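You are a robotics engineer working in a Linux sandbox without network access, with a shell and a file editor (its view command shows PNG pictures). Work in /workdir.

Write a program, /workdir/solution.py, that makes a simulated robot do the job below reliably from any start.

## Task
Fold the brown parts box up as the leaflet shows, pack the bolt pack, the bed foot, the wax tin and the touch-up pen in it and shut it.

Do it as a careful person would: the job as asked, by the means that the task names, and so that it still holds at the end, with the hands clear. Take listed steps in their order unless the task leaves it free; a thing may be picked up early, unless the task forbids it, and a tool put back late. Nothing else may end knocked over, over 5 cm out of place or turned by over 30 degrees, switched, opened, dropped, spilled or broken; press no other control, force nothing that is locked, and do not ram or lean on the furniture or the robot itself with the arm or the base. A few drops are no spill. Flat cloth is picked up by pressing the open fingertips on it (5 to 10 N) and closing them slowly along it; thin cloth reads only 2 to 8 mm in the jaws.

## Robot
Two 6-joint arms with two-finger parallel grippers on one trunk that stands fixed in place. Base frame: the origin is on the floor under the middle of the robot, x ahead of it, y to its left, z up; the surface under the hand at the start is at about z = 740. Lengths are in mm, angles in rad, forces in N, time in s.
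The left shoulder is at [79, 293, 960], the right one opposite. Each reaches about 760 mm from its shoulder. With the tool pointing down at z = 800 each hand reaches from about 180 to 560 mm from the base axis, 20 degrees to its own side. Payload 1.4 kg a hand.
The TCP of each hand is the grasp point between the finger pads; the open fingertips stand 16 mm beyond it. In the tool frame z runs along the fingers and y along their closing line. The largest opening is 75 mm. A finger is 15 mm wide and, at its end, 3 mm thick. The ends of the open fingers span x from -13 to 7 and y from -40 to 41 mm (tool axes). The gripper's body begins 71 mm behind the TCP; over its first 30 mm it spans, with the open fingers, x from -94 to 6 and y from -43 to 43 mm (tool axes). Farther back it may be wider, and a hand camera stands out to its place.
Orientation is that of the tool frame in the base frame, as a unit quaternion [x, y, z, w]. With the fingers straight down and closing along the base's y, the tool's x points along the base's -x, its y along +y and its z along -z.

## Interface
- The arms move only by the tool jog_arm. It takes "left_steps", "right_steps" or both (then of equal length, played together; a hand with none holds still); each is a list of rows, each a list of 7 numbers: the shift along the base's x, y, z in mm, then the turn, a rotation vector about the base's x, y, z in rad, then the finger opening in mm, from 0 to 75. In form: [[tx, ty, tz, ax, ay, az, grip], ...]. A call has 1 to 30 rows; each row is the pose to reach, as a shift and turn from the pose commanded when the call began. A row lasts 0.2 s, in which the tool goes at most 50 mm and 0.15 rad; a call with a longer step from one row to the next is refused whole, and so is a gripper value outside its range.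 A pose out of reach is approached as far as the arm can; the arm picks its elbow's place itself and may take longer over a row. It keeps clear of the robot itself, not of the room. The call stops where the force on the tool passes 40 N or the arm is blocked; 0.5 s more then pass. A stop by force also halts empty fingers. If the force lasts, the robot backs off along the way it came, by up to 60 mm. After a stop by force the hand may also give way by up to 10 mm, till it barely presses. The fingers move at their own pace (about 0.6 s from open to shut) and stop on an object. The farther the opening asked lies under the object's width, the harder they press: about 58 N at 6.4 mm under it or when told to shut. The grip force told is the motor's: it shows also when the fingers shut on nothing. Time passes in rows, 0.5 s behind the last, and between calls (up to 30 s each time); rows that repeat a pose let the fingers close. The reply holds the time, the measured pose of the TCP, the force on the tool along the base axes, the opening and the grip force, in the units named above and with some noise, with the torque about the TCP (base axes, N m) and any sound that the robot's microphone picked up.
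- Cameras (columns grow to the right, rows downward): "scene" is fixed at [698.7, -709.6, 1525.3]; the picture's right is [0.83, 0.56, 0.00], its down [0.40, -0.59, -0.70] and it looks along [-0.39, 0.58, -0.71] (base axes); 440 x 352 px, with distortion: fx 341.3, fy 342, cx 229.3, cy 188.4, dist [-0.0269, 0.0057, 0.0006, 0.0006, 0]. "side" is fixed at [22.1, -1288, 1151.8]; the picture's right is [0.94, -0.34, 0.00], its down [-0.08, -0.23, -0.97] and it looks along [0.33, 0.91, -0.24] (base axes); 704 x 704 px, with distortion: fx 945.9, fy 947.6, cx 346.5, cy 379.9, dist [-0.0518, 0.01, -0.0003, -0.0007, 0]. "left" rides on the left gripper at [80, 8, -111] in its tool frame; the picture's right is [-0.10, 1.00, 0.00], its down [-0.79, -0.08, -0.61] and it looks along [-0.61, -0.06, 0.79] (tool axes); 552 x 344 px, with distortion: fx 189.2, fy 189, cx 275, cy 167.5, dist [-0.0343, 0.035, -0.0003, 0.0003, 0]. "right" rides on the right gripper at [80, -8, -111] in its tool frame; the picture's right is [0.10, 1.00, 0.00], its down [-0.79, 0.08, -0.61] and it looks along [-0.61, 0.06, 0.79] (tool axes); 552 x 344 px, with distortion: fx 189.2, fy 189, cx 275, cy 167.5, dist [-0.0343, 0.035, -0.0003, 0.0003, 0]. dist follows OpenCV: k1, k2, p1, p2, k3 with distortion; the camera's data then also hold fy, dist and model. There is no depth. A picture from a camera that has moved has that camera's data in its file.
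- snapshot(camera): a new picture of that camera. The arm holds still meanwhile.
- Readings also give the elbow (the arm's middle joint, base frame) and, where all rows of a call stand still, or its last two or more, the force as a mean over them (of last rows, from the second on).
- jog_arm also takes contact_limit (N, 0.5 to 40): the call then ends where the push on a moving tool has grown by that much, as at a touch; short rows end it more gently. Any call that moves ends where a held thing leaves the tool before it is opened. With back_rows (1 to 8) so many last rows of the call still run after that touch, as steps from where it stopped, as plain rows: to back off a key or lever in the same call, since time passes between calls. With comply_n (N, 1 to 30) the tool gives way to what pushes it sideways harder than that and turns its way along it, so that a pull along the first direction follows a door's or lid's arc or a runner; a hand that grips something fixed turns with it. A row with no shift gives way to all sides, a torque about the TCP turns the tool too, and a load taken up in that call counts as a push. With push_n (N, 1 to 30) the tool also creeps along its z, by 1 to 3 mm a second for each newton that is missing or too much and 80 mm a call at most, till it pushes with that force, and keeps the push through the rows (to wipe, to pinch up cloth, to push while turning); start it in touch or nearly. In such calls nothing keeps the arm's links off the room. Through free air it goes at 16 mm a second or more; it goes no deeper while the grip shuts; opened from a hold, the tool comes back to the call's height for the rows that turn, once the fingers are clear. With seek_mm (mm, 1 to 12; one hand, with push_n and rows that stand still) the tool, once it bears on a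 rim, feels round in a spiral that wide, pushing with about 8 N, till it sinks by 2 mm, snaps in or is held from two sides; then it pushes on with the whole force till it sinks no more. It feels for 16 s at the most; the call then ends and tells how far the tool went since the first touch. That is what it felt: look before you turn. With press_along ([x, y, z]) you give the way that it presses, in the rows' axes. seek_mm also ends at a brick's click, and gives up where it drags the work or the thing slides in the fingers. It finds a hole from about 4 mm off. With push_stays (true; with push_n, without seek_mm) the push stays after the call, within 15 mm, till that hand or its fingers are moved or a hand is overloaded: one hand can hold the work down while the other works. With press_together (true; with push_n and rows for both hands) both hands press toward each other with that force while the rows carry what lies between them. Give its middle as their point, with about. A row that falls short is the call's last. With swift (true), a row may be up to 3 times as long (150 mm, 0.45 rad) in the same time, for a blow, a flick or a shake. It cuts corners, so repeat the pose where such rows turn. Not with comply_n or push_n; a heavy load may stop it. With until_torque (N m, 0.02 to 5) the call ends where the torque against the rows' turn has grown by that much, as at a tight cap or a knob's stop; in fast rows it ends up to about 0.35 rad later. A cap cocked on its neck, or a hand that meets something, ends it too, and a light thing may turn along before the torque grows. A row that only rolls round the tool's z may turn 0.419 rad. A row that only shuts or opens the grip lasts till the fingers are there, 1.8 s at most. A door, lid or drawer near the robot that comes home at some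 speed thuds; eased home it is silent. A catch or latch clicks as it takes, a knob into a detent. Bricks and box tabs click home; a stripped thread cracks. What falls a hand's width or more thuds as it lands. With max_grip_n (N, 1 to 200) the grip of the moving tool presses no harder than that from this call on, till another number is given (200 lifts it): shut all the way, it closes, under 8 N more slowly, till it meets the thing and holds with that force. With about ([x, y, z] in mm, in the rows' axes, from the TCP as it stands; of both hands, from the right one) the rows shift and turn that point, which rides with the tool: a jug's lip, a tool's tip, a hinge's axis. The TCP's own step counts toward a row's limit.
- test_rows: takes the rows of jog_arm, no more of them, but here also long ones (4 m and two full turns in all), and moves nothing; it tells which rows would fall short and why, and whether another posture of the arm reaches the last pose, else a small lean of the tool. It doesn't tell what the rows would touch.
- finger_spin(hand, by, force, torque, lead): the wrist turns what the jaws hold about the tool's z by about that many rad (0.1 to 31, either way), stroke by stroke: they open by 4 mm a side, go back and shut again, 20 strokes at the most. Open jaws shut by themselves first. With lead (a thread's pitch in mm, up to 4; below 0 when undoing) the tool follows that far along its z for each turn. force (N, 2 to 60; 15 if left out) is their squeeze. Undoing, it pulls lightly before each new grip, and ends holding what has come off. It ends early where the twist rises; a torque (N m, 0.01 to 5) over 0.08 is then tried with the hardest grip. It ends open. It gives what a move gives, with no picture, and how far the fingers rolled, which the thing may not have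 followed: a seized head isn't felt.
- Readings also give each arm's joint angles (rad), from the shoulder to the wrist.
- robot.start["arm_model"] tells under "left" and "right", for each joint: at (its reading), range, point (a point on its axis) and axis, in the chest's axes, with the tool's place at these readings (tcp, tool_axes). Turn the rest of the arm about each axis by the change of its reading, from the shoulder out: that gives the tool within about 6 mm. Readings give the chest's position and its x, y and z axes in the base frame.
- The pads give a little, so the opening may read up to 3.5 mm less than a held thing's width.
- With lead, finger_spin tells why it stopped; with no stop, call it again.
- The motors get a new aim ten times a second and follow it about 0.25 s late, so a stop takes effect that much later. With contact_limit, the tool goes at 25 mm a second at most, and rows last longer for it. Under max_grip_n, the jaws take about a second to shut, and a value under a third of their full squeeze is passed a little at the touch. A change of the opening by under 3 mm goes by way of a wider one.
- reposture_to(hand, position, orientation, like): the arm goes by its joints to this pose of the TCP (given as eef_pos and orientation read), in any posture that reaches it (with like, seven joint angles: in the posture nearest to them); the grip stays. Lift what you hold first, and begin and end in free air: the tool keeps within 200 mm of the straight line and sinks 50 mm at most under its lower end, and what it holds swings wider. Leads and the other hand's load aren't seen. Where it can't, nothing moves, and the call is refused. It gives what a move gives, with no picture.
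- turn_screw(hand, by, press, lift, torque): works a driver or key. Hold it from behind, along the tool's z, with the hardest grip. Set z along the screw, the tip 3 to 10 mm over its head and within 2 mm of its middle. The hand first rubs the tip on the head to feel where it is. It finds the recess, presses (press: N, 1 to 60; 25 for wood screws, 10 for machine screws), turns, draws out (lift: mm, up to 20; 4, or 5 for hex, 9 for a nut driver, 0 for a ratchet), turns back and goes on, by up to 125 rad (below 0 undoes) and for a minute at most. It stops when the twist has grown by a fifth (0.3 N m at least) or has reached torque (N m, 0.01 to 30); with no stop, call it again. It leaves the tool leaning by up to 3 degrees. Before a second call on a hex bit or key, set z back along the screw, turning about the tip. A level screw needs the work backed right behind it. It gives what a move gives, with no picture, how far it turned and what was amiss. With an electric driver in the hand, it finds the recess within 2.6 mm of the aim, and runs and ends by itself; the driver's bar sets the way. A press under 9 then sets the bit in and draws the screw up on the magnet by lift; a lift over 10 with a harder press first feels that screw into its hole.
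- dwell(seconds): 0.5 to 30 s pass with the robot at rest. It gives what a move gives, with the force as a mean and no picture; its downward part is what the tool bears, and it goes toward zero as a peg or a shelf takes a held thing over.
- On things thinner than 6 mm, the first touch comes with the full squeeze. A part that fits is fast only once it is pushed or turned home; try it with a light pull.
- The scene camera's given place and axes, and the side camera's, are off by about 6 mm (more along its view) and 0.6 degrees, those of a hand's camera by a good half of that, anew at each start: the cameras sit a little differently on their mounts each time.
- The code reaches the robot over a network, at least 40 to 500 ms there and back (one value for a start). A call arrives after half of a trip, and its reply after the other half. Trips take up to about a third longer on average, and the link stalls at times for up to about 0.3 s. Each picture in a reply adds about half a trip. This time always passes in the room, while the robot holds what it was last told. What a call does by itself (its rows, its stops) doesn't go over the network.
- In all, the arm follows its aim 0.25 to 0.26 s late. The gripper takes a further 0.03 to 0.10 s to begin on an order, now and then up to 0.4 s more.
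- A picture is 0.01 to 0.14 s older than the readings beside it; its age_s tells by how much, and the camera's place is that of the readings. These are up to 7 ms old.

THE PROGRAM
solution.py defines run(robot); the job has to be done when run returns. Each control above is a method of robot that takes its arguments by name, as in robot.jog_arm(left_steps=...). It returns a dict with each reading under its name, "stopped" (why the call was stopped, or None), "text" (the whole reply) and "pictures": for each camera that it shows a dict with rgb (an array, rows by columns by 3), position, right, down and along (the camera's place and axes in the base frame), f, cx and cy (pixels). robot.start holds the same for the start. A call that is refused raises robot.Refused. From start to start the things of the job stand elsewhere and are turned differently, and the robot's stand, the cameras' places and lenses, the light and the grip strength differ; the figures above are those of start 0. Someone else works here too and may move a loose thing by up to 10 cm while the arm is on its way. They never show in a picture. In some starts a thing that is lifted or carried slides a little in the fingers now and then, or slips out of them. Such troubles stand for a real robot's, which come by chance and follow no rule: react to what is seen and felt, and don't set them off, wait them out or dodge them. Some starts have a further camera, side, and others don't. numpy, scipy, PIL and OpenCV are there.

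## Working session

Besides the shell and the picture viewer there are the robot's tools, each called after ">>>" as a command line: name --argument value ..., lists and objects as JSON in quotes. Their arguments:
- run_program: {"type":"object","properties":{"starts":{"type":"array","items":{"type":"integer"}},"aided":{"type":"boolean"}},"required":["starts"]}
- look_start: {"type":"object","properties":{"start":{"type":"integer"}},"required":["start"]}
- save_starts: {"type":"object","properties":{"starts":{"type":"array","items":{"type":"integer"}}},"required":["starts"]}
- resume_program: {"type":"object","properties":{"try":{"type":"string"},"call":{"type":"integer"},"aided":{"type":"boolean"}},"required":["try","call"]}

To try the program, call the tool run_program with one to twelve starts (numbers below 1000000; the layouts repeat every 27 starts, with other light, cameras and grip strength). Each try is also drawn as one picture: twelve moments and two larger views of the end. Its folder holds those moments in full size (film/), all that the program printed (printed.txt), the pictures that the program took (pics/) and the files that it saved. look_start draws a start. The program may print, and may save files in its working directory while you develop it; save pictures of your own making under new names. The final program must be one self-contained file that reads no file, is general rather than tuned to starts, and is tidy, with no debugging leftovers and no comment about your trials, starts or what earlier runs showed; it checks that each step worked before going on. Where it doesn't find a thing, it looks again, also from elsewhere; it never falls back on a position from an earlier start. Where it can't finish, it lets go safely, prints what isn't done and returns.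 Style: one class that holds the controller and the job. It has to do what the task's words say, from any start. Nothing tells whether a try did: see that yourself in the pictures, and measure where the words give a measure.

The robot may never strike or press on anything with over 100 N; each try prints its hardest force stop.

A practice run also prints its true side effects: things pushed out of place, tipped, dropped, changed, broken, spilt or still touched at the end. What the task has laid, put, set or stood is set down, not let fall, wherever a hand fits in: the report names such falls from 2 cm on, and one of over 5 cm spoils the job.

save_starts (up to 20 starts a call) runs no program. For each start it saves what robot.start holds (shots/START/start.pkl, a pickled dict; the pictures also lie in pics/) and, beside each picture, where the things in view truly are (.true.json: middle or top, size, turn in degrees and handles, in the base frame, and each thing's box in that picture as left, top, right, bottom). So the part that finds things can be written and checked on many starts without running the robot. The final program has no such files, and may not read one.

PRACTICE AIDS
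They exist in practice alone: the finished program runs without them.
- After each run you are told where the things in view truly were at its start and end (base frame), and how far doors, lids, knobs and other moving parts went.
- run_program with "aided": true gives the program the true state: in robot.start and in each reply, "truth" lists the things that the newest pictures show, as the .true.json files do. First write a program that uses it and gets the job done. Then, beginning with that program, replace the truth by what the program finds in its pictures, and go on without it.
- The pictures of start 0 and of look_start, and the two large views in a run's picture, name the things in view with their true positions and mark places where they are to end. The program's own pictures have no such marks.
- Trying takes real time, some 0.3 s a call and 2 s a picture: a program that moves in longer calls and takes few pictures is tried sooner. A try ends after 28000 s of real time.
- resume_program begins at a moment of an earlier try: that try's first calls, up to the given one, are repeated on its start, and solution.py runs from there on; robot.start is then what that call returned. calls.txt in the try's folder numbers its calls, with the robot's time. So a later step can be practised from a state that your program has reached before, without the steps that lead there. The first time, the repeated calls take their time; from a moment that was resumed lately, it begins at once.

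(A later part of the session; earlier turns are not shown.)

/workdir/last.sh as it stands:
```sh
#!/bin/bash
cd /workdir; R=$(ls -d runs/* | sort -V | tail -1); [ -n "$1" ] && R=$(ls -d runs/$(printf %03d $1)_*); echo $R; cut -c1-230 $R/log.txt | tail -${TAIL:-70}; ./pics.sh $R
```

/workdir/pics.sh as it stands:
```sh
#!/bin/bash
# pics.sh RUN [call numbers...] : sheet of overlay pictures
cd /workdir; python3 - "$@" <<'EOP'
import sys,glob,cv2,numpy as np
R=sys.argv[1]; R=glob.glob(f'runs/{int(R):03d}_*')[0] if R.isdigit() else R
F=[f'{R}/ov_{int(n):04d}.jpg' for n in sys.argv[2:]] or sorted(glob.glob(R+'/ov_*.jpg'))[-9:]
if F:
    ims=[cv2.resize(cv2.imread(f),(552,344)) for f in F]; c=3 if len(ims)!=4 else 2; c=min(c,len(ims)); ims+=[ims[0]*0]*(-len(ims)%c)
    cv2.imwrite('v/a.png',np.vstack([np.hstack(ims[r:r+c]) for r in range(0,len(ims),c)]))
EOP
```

>>> resume_program --try "036_start0" --call 263 --aided true

```text
start 0: the program ran to its end; ended at 646 s after 144 calls; force stops 1, the hardest at 40 N; side effects: none; picture: runs/037_start0/film.png
truly, at the start (base frame, mm): brown parts box middle [466.0, -21.0, 741.0], turned 3.0 degrees; bolt pack middle [540.0, -431.0, 751.0], turned -109.0 degrees; brown parts box inside top [466.0, -19.0, 743.0], turned 3.0 degrees; bed foot middle [419.0, -475.0, 751.0], turned 164.0 degrees; wax tin middle [484.0, 426.0, 750.0], turned 46.0 degrees; touch-up pen middle [347.0, 391.0, 749.0], turned 100.0 degrees; brown parts box left front ear middle [354.0, -148.0, 741.0], turned to -0.0 degrees (shut 90.0, open 0.0); brown parts box left lid wing middle [348.0, 217.0, 741.0], turned to 0.0 degrees (shut 90.0, open 0.0); brown parts box left back ear middle [344.0, 96.0, 741.0], turned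 to 0.0 degrees (shut 90.0, open 0.0); brown parts box lid middle [456.0, 219.0, 741.0], turned to 0.0 degrees (shut 90.0, open 0.0); brown parts box wall top middle [473.0, -172.0, 741.0], turned to -0.0 degrees (shut 90.0, open 0.0); brown parts box inner wall middle [474.0, -200.0, 741.0], turned to 0.0 degrees (shut 90.0, open 0.0); brown parts box front wall middle [471.0, -143.0, 741.0], turned to -0.0 degrees (shut 90.0, open 0.0); brown parts box back wall middle [461.0, 102.0, 741.0], turned to -0.0 degrees (shut 90.0, open 0.0); brown parts box left side middle [349.0, -26.0, 741.0], turned to 0.0 degrees (shut 90.0, open 0.0); brown parts box lid flap middle [451.0, 331.0, 741.0], turned to 0.0 degrees (shut 90.0, open 0.0)
truly, at the end (base frame, mm): brown parts box middle [393.0, -22.0, 741.0], turned 2.0 degrees; bolt pack middle [540.0, -431.0, 751.0], turned -109.0 degrees; brown parts box inside top [393.0, -20.0, 743.0], turned 2.0 degrees; bed foot middle [419.0, -475.0, 751.0], turned 164.0 degrees; wax tin middle [484.0, 426.0, 750.0], turned 46.0 degrees; touch-up pen middle [347.0, 391.0, 749.0], turned 100.0 degrees; brown parts box left back ear middle [320.0, 74.0, 772.0], turned to 78.1 degrees (shut 90.0, open 0.0); brown parts box left front ear middle [329.0, -124.0, 772.0], turned to 76.9 degrees (shut 90.0, open 0.0); brown parts box right front ear middle [470.0, -120.0, 775.0], turned to 75.2 degrees (shut 90.0, open 0.0); brown parts box front wall middle [398.0, -144.0, 742.0], turned to 0.1 degrees (shut 90.0, open 0.0); brown parts box back wall middle [389.0, 100.0, 742.0], turned to 0.0 degrees (shut 90.0, open 0.0); brown parts box wall top middle [399.0, -173.0, 742.0], turned to -1.2 degrees (shut 90.0, open 0.0); brown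 parts box right back ear middle [462.0, 81.0, 774.0], turned to 75.3 degrees (shut 90.0, open 0.0); brown parts box inner wall middle [400.0, -201.0, 743.0], turned to 4.9 degrees (shut 90.0, open 0.0); brown parts box left side middle [297.0, -26.0, 767.0], turned to 78.0 degrees (shut 90.0, open 0.0); brown parts box right side middle [493.0, -18.0, 766.0], turned to 72.0 degrees (shut 90.0, open 0.0)
truly, parts that move: brown parts box left front ear turns from 90 (shut) to 0 (open) degrees: -0 at the start, -1.1 to 149.9 on the way, 76.9 at the end; brown parts box left lid wing turns from 90 (shut) to 0 (open) degrees: 0 at the start, 0 to 1 on the way, 0.9 at the end; brown parts box left back ear turns from 90 (shut) to 0 (open) degrees: 0 at the start, -1.1 to 151.8 on the way, 78.1 at the end; brown parts box lid turns from 90 (shut) to 0 (open) degrees: 0 at the start, 0 to 0.1 on the way, 0 at the end; brown parts box wall top turns from 90 (shut) to 0 (open) degrees: -0 at the start, -1.5 to 4.7 on the way, -1.2 at the end; brown parts box inner wall turns from 90 (shut) to 0 (open) degrees: 0 at the start, 0 to 23.6 on the way, 4.9 at the end; brown parts box front wall turns from 90 (shut) to 0 (open) degrees: -0 at the start, -0.3 to 0.6 on the way, 0.1 at the end; brown parts box back wall turns from 90 (shut) to 0 (open) degrees: -0 at the start, -1 to 0.1 on the way, 0 at the end
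```

```bash
cd /workdir; ./last.sh
```

```text
runs/037_start0
stance left 14 z 0.0,-0.4,-0.9 cam -0.9,0.3,-0.2
ear front ear+ (1, -20, -1.0, 149.9375)
270 pinched r tip 96,-121,26 g 1.9/58 | dB 0,0,0,0 s+=78 w+=90
272 turned r tip 78,-70,29 g 1.9/58 | dB 0,0,0,0 fe+=146 s+=85
276 [mark 275] | dB 0,0,0,0 fe+=76 s+=72
ear front ear- (-1, -10, -1.1, 149.93125)
280 pinched r tip -98,-121,26 g 1.8/59 | dB 0,0,-1,0 s-=78
282 turned r tip -79,-67,31 g 1.8/58 | dB 0,0,-1,0 fe-=150 s-=85
286 [mark 285] | dB 1,0,0,0 fe-=78 s-=78
stance right 15 z 0.0,0.4,-0.9 cam -1.0,0.0,0.0
ear back ear+ (1, -20, -1.0, 149.9375)
296 pinched l tip 97,120,27 g 2.1/58 | dB 0,0,0,0 be+=-2 s+=78
298 turned l tip 76,70,31 g 1.8/59 | dB -2,0,1,1 be+=146 s+=84
302 [mark 301] | dB -3,0,0,1 be+=76 s+=72
ear back ear- (-1, -20, 4.0, 150.25)
310 pinched l tip -95,120,28 g 2.1/58 | dB 1,0,0,0 be-=4
312 turned l tip -82,66,35 g 2.1/58 | dB 0,0,0,0 be-=152 s-=82
316 [mark 315] | dB 0,0,0,0 be-=79 s-=78
pry inner ('right', 1, -15, 0) -3.567072461681357 21.5
327 rolled r tip -13,-176,11 g 45.7/14 | dB 0,-2,0,0 inner=20 top=5
330 [mark 329] | dB -1,0,0,0 inner=3 top=-1
pry inner ('right', 1, -15, 0) -3.5728518516808423 21.5
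339 rolled r tip -8,-173,10 g 42.0/0 | dB 0,2,0,0 
342 [mark 341] | dB 0,2,0,0 
pry inner ('right', 1, -15, 0) -3.571270026295765 21.5
351 rolled r tip -11,-179,12 g 44.6/12 | dB -1,-4,0,0 inner=21 top=5
354 [mark 353] | dB -1,-1,0,0 inner=4 top=-1
pry inner ('right', 1, -15, 0) -3.5742990971023505 21.5
363 rolled r tip -11,-177,12 g 44.9/11 | dB 0,-3,0,0 inner=24 top=4
366 [mark 365] | dB 0,-1,0,0 inner=5 top=-1
stance left 12 z 0.0,-0.4,-0.9 cam -0.8,0.6,-0.3
== pinned MARK 369 t=601
front ('right', 1, 0, 0) -45.0
376 pinched r tip -3,-196,36 g 0.0/45 | dB 0,0,-1,0 
378 lifted r tip 1,-63,113 g 0.0/44 | dB 0,0,-1,0 
382 [mark 381] | dB 0,0,-1,0 
385 ro (0.1, 4.0) r tip 11,-240,23 g 57.7/0 | dB 0,0,0,0 
  !! 386 ['stopped in row 4 (right hand): the force on the tool passed its limit at 40 N (the readings are from after the stop); the commande']
387 ro (75, 30) r tip 11,-234,24 g 57.8/0 | dB 0,0,0,0 
389 ro (88, 55) r tip -2,-89,46 g 57.8/0 | dB 0,2,0,0 
391 ro (90, 75) r tip -4,-85,36 g 54.1/0 | dB 0,2,0,0 
393 ro (90, 95) r tip -4,-89,29 g 49.1/0 | dB 0,2,0,0 
395 ro (90, 115) r tip -4,-94,27 g 42.0/0 | dB 0,2,0,0 
397 ro (90, 135) r tip -4,-102,22 g 34.1/0 | dB 0,2,0,0 
399 ro (90, 155) r tip -4,-108,19 g 23.9/0 | dB 0,2,0,0 
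401 ro (90, 175) r tip -2,-108,18 g 13.0/0 | dB 0,2,0,0 
403 ro (90, 180) r tip -3,-108,17 g 6.0/0 | dB 0,2,0,0 
407 [mark 406] | dB 0,2,0,0 
```

```bash
cd /workdir && ls && wc -l src/*.py && cat mk.sh last.sh pics.sh
```

```text
__pycache__
cal1.py
cal2.py
cal3.py
cal4.py
cal5.pkl
e1.py
e2.py
e3.py
e4.py
e5.py
e6.py
e7.py
e7b.py
e8.py
e9.py
last.sh
mk.sh
pics
pics.sh
runs
shots
solution.py
src
start0
t1.py
t2.py
t3.py
t4.py
t5.py
t6.py
t7.py
t8.py
templ.npy
util.py
v
x1.py
x2.py
x3.py
x4.py
x5.py
x6.py
x7.py
x8.py
  203 src/base.py
  148 src/box.py
  227 src/core.py
   90 src/dev.py
   95 src/exp.py
   50 src/s1_find.py
  310 src/s2_fold.py
  117 src/view.py
 1240 total
#!/bin/bash
cd /workdir; cat src/base.py src/view.py src/box.py src/core.py $(ls src/s?_*.py 2>/dev/null) src/dev.py "$@" > solution.py; python3 -m py_compile solution.py
#!/bin/bash
cd /workdir; R=$(ls -d runs/* | sort -V | tail -1); [ -n "$1" ] && R=$(ls -d runs/$(printf %03d $1)_*); echo $R; cut -c1-230 $R/log.txt | tail -${TAIL:-70}; ./pics.sh $R
#!/bin/bash
# pics.sh RUN [call numbers...] : sheet of overlay pictures
cd /workdir; python3 - "$@" <<'EOP'
import sys,glob,cv2,numpy as np
R=sys.argv[1]; R=glob.glob(f'runs/{int(R):03d}_*')[0] if R.isdigit() else R
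F=[f'{R}/ov_{int(n):04d}.jpg' for n in sys.argv[2:]] or sorted(glob.glob(R+'/ov_*.jpg'))[-9:]
if F:
    ims=[cv2.resize(cv2.imread(f),(552,344)) for f in F]; c=3 if len(ims)!=4 else 2; c=min(c,len(ims)); ims+=[ims[0]*0]*(-len(ims)%c)
    cv2.imwrite('v/a.png',np.vstack([np.hstack(ims[r:r+c]) for r in range(0,len(ims),c)]))
EOP
```

```bash
cd /workdir && cat src/base.py src/box.py
```

```text
from itertools import product, takewhile

import numpy as np
import cv2
from scipy.spatial.transform import Rotation as Rot
from scipy.optimize import least_squares

HANDS = ("left", "right")
X, Y, Z = np.eye(3)
DOWN = np.diag([-1.0, 1.0, -1.0])
TABLE = 740.0
PRESS = 18.0  # N that pin the card to the table
SET = 0.55  # the share of a bend that a crease keeps
CREASE = 340.0  # N mm that bend a long crease
TURNS = sorted(((a, b, c, np.linalg.norm([a, b, c / 3])) for a, b, c in
                product(range(-48, 49, 12), range(-48, 49, 12), range(-180, 180, 20))), key=lambda turn: turn[3])


def unit(v):
    v = np.asarray(v, float)
    return v / np.linalg.norm(v, axis=-1, keepdims=True)


def rotv(v):
    """Matrix of a rotation vector."""
    return cv2.Rodrigues(np.asarray(v, float))[0]


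def rot(axis, degrees):
    return rotv(np.asarray(axis, float) * np.radians(degrees))


def logr(R):
    return Rot.from_matrix(R).as_rotvec()


def frame(R=np.eye(3), p=(0, 0, 0)):
    T = np.eye(4)
    T[:3, :3], T[:3, 3] = R, p
    return T


def inv(T):
    return frame(T[:3, :3].T, -T[:3, :3].T @ T[:3, 3])


def apply(T, P):
    return np.asarray(P, float) @ T[:3, :3].T + T[:3, 3]


def about(point, axis, degrees):
    R = rot(axis, degrees)
    return frame(R, np.asarray(point, float) - R @ point)


def blend(A, B, s):
    return frame(rotv(s * logr(B[:3, :3] @ A[:3, :3].T)) @ A[:3, :3], (1 - s) * A[:3, 3] + s * B[:3, 3])


def wrap(a):
    return (a + np.pi) % (2 * np.pi) - np.pi


def sind(a):
    return np.sin(np.radians(a))


def cosd(a):
    return np.cos(np.radians(a))


def tool(z, x, at, point=(0, 0, 16)):
    """Tool pose with the fingers along z, the camera towards x and a point of the tool at a place."""
    z = unit(z)
    x = unit(np.asarray(x, float) - z * (z @ x))
    R = np.c_[x, np.cross(z, x), z]
    return frame(R, np.asarray(at, float) - R @ point)


def tip_at(R, place):
    return frame(R, place - 16 * R[:, 2])


def proper(T):
    """The same tool pose with right-handed axes; the gripper is its own mirror image."""
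    return T if np.linalg.det(T) > 0 else T * (1, -1, 1, 1)


def shifted(T, by):
    return frame(p=by) @ T


def withdrawn(T, by):
    return shifted(T, -by * T[:3, 2])


def twisted(T, twist):
    """T shifted (mm) and turned (degrees) about its own origin, along the base's axes."""
    return frame(rotv(np.radians(twist[3:6])) @ T[:3, :3], T[:3, 3] + twist[:3])


def twist_to(A, B):
    return np.r_[B[:3, 3] - A[:3, 3], np.degrees(logr(B[:3, :3] @ A[:3, :3].T))]


def hand_balls(opening):
    """Spheres (x, y, z, radius) that fill the gripper and its camera, in the tool's frame."""
    finger = [(3, 2, 13, 3), (-5, 2, 13, 3), (2, 3, 3, 4), (-12, 3, 3, 4), (1, 4, -9, 5), (-11, 4, -9, 5),
              (-22, 4, -9, 5), (0, 6, -22, 7), (-16, 6, -22, 7), (-31, 6, -22, 7), (-3, 9, -37, 10),
              (-22, 9, -37, 10), (-42, 9, -37, 10), (-6, 13, -56, 14), (-32, 13, -56, 14),
              (-58, 13, -56, 14), (-83, 13, -61, 14)]
    balls = [(x, s * (y + opening / 2), z, r) for s in (1, -1) for x, y, z, r in finger]
    balls += [(x, y, -76, 17) for x in (-8, -44, -80) for y in (-30, 0, 30)]
    balls += [(-44, 0, z, 31) for z in (-105, -135, -165, -190)]
    balls += [(-82, 0, -97, 18), (10, 0, -122, 10), (35, 0, -122, 10), (60, 0, -122, 12), (88, 0, -120, 25)]
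    return np.array(balls, float)


class Arm:
    """Kinematics, springiness and bulk of one arm, in the base frame."""
    USED = [0, 1, 3, 4, 5, 6]
    LEVEL = np.array([0, 0, np.pi / 2, 0, np.pi / 2, 0])
    STIFF = np.array([80, 80, 80, 10, 10, 10]) * 1e3

    def __init__(self, model, chest):
        self.q0 = np.array(model["at"])[self.USED]
        self.range = np.array(model["range"])[self.USED]
        self.point = np.array(model["point"])[self.USED] + chest
        self.axis = unit(np.array(model["axis"])[self.USED])
        axes = Rot.from_matrix(np.array(model["tool_axes"]).T).as_matrix()
        self.tool0 = frame(axes, np.array(model["tcp"]) + chest)
        self.point, self.axis, self.tool0 = self.chain(self.LEVEL)
        self.q0 = self.LEVEL
        self.point[4, 2] = self.point[5, 2]

    def chain(self, q):
        """Joint points, joint axes and the tool's pose at these joint angles."""
        R, t, points, axes = np.eye(3), np.zeros(3), [], []
        for p, a, d in zip(self.point, self.axis, q - self.q0):
            points.append(R @ p + t)
            axes.append(R @ a)
            R = R @ rotv(a * d)
            t = points[-1] - R @ p
        return np.array(points), np.array(axes), frame(R, t) @ self.tool0

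    def jacobian(self, q, point):
        points, axes, _ = self.chain(q)
        return np.vstack([np.cross(axes, point - points).T, axes.T])

    def solve(self, T):
        """Joint angles for a pose, and the least room (rad) that they leave to the joints' ends."""
        P, A, T = self.point, self.axis, proper(T)
        w = apply(T @ inv(self.tool0), P[4]) - P[0]
        azimuth = np.arctan2(w[1], w[0])
        M = rotv(-azimuth * Z) @ T[:3, :3] @ self.tool0[:3, :3].T
        pitch, swing = np.arctan2(-M[2, 0], M[0, 0]), np.arcsin(np.clip(M[1, 0], -1, 1))
        roll = np.arctan2(-M[1, 2], M[1, 1])
        link = P[4, 0] - P[3, 0]
        out = np.hypot(w[0], w[1]) - link * np.cos(pitch) - (P[1, 0] - P[0, 0])
        up = w[2] + P[0, 2] - P[1, 2] + link * np.sin(pitch)
        a, b, c = P[2, 2] - P[1, 2], np.linalg.norm(P[3] - P[2]), np.hypot(out, up)
        cosine = (c * c - a * a - b * b) / (2 * a * b)
        bend = np.arccos(np.clip(cosine, -1, 1))
        q2 = np.arctan2(out, up) - np.arctan2(b * np.sin(bend), a + b * np.cos(bend))
        q3 = bend + np.arctan2(P[3, 2] - P[2, 2], P[3, 0] - P[2, 0])
        q = np.array([azimuth * A[0, 2], q2, q3, wrap(pitch - q2 - q3 + np.pi / 2),
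                      np.pi / 2 + swing * A[4, 2], roll * A[5, 0]])
        room = min(np.min(q - self.range[:, 0]), np.min(self.range[:, 1] - q), (a + b - c) / 100)
        return q, room

    def loaded(self, T, point, force, moment=(0, 0, 0)):
        """The pose to command so that the tool rests at T while a point of it pushes (N) and twists (N mm)."""
        q = self.solve(T)[0]
        J = self.jacobian(q, apply(T, point))
        return self.chain(q + J.T @ np.r_[force, moment] / self.STIFF)[2] @ inv(self.chain(q)[2]) @ T

    def flaws(self, T):
        """The twist of the tool for one spread of each flaw: joint zeros, sag, the arm's seat, the tool's seat."""
        T = proper(T)
        q = self.solve(T)[0]
        P, A, _ = self.chain(q)
        J = self.jacobian(q, T[:3, 3]) * np.repeat([np.pi / 180, 1], 3)[:, None]
        sag = [np.cross(A[j], (P[j + 1:5] - P[j]).sum(0))[2] / 1000 for j in (1, 2, 3)]
        seat = np.kron(np.diag([1.5, 0.3]), T[:3, :3])
        return np.c_[J * (1.2, 1.2, 1.2, 2.5, 2.5, 2.5), J[:, 1:4] * sag, 4 * np.eye(6, 3), seat]

    def balls(self, T, opening):
        """Spheres (x, y, z, radius) that fill the arm and its hand at a pose."""
        P, A, _ = self.chain(self.solve(T)[0])
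        hand = hand_balls(opening)
        links = [[*(P[1] + s * (P[2] - P[1])), 42] for s in np.linspace(0.6, 1, 3)]
        links += [[*(P[2] + s * (P[3] - P[2])), 42] for s in np.linspace(0.15, 1, 7)]
        links += [[*(P[4] + 66 * A[4] * self.axis[4, 2]), 47]]
        return np.vstack([np.c_[apply(T, hand[:, :3]), hand[:, 3]], links])


def gap(a, b):
    """Clearance between two sets of spheres."""
    return np.min(np.linalg.norm(a[:, None, :3] - b[None, :, :3], axis=2) - a[:, None, 3] - b[None, :, 3])


def other_hand(h):
    return HANDS[h == "left"]


def mirrored(outline):
    return [(-x, y) for x, y in outline[::-1]]


def whole(half):
    return half + mirrored(half)


def blank_panels():
    """Each panel of the flat blank: the panel it hangs on, a point of its crease, the way it points, its outline.

    The origin is the middle of the base, x runs across the blank and y towards the lid.
    """
    panels = {
        "base": (None, (0, 0), Y, whole([(91.5, -96.5), (91.5, 96.7)])),
        "front": ("base", (0, -96.5), -Y, whole([(93, -147.4), (93, -96.5)])),
        "top": ("front", (0, -147.4), -Y, whole([(89.5, -154.3), (89.5, -147.4)])),
        "inner": ("top", (0, -154.3), -Y, whole([(86.5, -201.7), (89.5, -154.3)])),
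        "back": ("base", (0, 96.7), Y, whole([(91.5, 96.7), (91.5, 147.6)])),
        "lid": ("back", (0, 147.6), Y, whole([(87, 147.6), (87, 330.7)])),
        "flap": ("lid", (0, 330.7), Y, whole([(82, 330.7), (71.5, 372.7)])),
    }
    for s, mark in ((1, "+"), (-1, "-")):
        for name, parent, (x, y), way, outline in (
                ("side", "base", (91.5, 0), s * X, [(91.5, -93.2), (143, -93.2), (143, 93.2), (91.5, 93.2)]),
                ("front ear", "side" + mark, (118, -93.2), -Y,
                 [(95, -151.8), (132, -151.8), (141.5, -133), (141.5, -93.2), (95, -93.2)]),
                ("back ear", "side" + mark, (118, 93.2), Y,
                 [(95, 93.2), (141.5, 93.2), (141.5, 131), (132, 150.4), (95, 150.4)]),
                ("wing", "lid", (87, 240), s * X,
                 [(87, 153), (104, 161.5), (118, 177), (130.5, 199), (130.5, 307), (87, 323)])):
            panels[name + mark] = (parent, (s * x, y), way, outline if s > 0 else mirrored(outline))
    return {name: (parent, np.array([*point, 1.5]), way, np.array(outline, float))
            for name, (parent, point, way, outline) in panels.items()}


PANELS = blank_panels()
WIDTH = {name: np.max((outline - point[:2]) @ way[:2]) for name, (_, point, way, outline) in PANELS.items()}
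PLACES = {"wing-": (12, -15, 40), "wing+": (-12, 15, -40)}


def fold(pose, angles):
    """For each panel, the map from its place in the flat blank to its place in the room."""
    maps = {None: pose}
    for name, (parent, point, way, _) in PANELS.items():
        angle = angles.get(name, 0)
        maps[name] = maps[parent] @ about(point, (way[1], -way[0], 0), angle) if angle else maps[parent]
    return maps


def panel_gap(balls, T, name):
    """Clearance between spheres and a panel that lies at T."""
    p = apply(inv(T), balls[:, :3])
    a = PANELS[name][3]
    edge, d = np.roll(a, -1, 0) - a, p[:, None, :2] - a
    along = np.clip((d * edge).sum(2) / (edge * edge).sum(1), 0, 1)
    aside = np.linalg.norm(d - along[..., None] * edge, axis=2).min(1)
    inside = (edge[:, 0] * d[..., 1] > edge[:, 1] * d[..., 0]).all(1)
    return np.hypot(np.where(inside, 0, aside), p[:, 2] - 1.5) - 1.5 - balls[:, 3]


def stand_gap(balls):
    """Clearance between spheres and the robot's own stand."""
    q = balls[:, [0, 2]] - (156, 864)
    return np.min(np.linalg.norm(np.maximum(q, 0), axis=1) + np.minimum(q.max(1), 0) - balls[:, 3])


def panel_hits(T, name, origin, targets):
    """Where, as a share of the way to each target, the rays from an origin pass through a panel; inf if they miss."""
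    o, p = apply(inv(T), origin), apply(inv(T), targets)
    share = (1.5 - o[2]) / (p[:, 2] - o[2] + 1e-9)
    a = PANELS[name][3]
    edge, d = np.roll(a, -1, 0) - a, (o[:2] + share[:, None] * (p[:, :2] - o[:2]))[:, None] - a
    inside = (edge[:, 0] * d[..., 1] >= edge[:, 1] * d[..., 0]).all(1)
    return np.where(inside & (share > 0), share, np.inf)


def rim_points():
    """Points along the edges of all panels: the panel, the place, the edge's direction, whether it is a cut edge."""
    rims = []
    for index, (name, (parent, _, _, outline)) in enumerate(PANELS.items()):
        points, ways = along_line(np.c_[np.vstack([outline, outline[:1]]), np.full(len(outline) + 1, 1.5)], 9)
        beyond = points + 0.5 * np.cross(ways, Z)
        joins = {other: np.isfinite(panel_hits(np.eye(4), other, 1e5 * Z, beyond)) for other in PANELS}
        cut = ~np.any(list(joins.values()), 0)
        keep = ~joins[parent] if parent else np.ones(len(points), bool)
        rims.append((np.full(keep.sum(), index), points[keep], ways[keep], cut[keep]))
    return [np.concatenate(part) for part in zip(*rims)]


RIM_PANEL, RIM, RIM_WAY, RIM_CUT = rim_points()
RIM_OUT = np.cross(RIM_WAY, Z)


def placed(maps, panel, points):
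    """Points of the flat blank, each on its panel (by number), in the room."""
    T = np.array([maps[name] for name in PANELS])[panel]
    return np.einsum("nij,nj->ni", T[:, :3, :3], points) + T[:, :3, 3]


def card_edges(view, camera, maps, reach):
    """Look for the edges of the card near where a guess puts them, up to reach (mm) away.

    Gives the number of each point of RIM that is in sight, its place on the blank, the pixel where it was found,
    the edge's normal in the picture and a weight, which is zero where nothing was found.
    """
    eye = camera[:3, 3]
    middle = placed(maps, RIM_PANEL, RIM)
    way = placed(maps, RIM_PANEL, RIM + RIM_WAY) - middle
    out = placed(maps, RIM_PANEL, RIM + RIM_OUT) - middle
    up = placed(maps, RIM_PANEL, RIM + Z) - middle
    pixel = np.linalg.norm(middle - eye, axis=1, keepdims=True) / view.focal[0]
    aside = unit(np.cross(way, middle - eye))
    aside *= np.where((aside * out).sum(1, keepdims=True) < 0, -1, 1)
    face = np.where((aside * up).sum(1, keepdims=True) < 0, -1.5, 1.5)
    corner = middle + face * up

    def first_hit(targets, skip_own):
        return np.min([np.where(skip_own & (RIM_PANEL == i), np.inf, panel_hits(maps[name], name, eye, targets))
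                       for i, name in enumerate(PANELS)], 0)
    outer = np.minimum(first_hit(corner + (2 * pixel + 1) * aside, False),
                       first_hit(corner + (3 * pixel + 4) * aside, False))
    seen = (first_hit(middle - out, True) > 0.995) & (outer > 0.96)
    rim = np.isinf(outer)
    seen &= rim | (abs((aside * out).sum(1)) > 0.2)
    flat = RIM + np.where(rim[:, None], face, 0) * Z
    points = np.where(rim[:, None], corner, middle)
    pixels = view.project(points, camera)
    seen &= view.shows(pixels, 5) & (view.sample(view.hidden, pixels[None])[0] == 0)
    index = np.flatnonzero(seen)
    if not len(index):
        return index, flat[index], pixels[index], pixels[index], np.zeros(0)
    span = np.clip(reach[index, None] / pixel[index], 2, 26)
    lines, normals, offsets = view.across(points[index], way[index], (points - aside)[index], span.max() + 2, camera)
    sideways = 1.5 * normals[:, None, ::-1] * (1, -1)
    profile = np.mean([view.sample(view.traits, lines + k * sideways) for k in (-1, 0, 1)], 0)
    before, at, after = profile[:, :-12], profile[:, 6:-6], profile[:, 12:]
    lines, offsets = lines[:, 6:-6], offsets[6:-6]
    browner = (before - after)[..., 0] / 0.12
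    valley = (np.minimum(before, after) - at)[..., 1]
    shade = (abs(before - after)[..., 1] / 0.06 + np.maximum(valley, 0) / 0.02) * (browner < 2)
    score = np.where(rim[index, None], browner, shade) * (abs(offsets) <= span) * (view.sample(view.hidden, lines) == 0)
    best = (score / (1 + (offsets / span) ** 2)).argmax(1)
    rows = np.arange(len(index))
    found = (score[rows, best] > 1) & (abs(offsets[best]) < span[:, 0] - 0.2)
    return index, flat[index], lines[rows, best], normals, found * np.where(rim[index], 1, 0.5)
```

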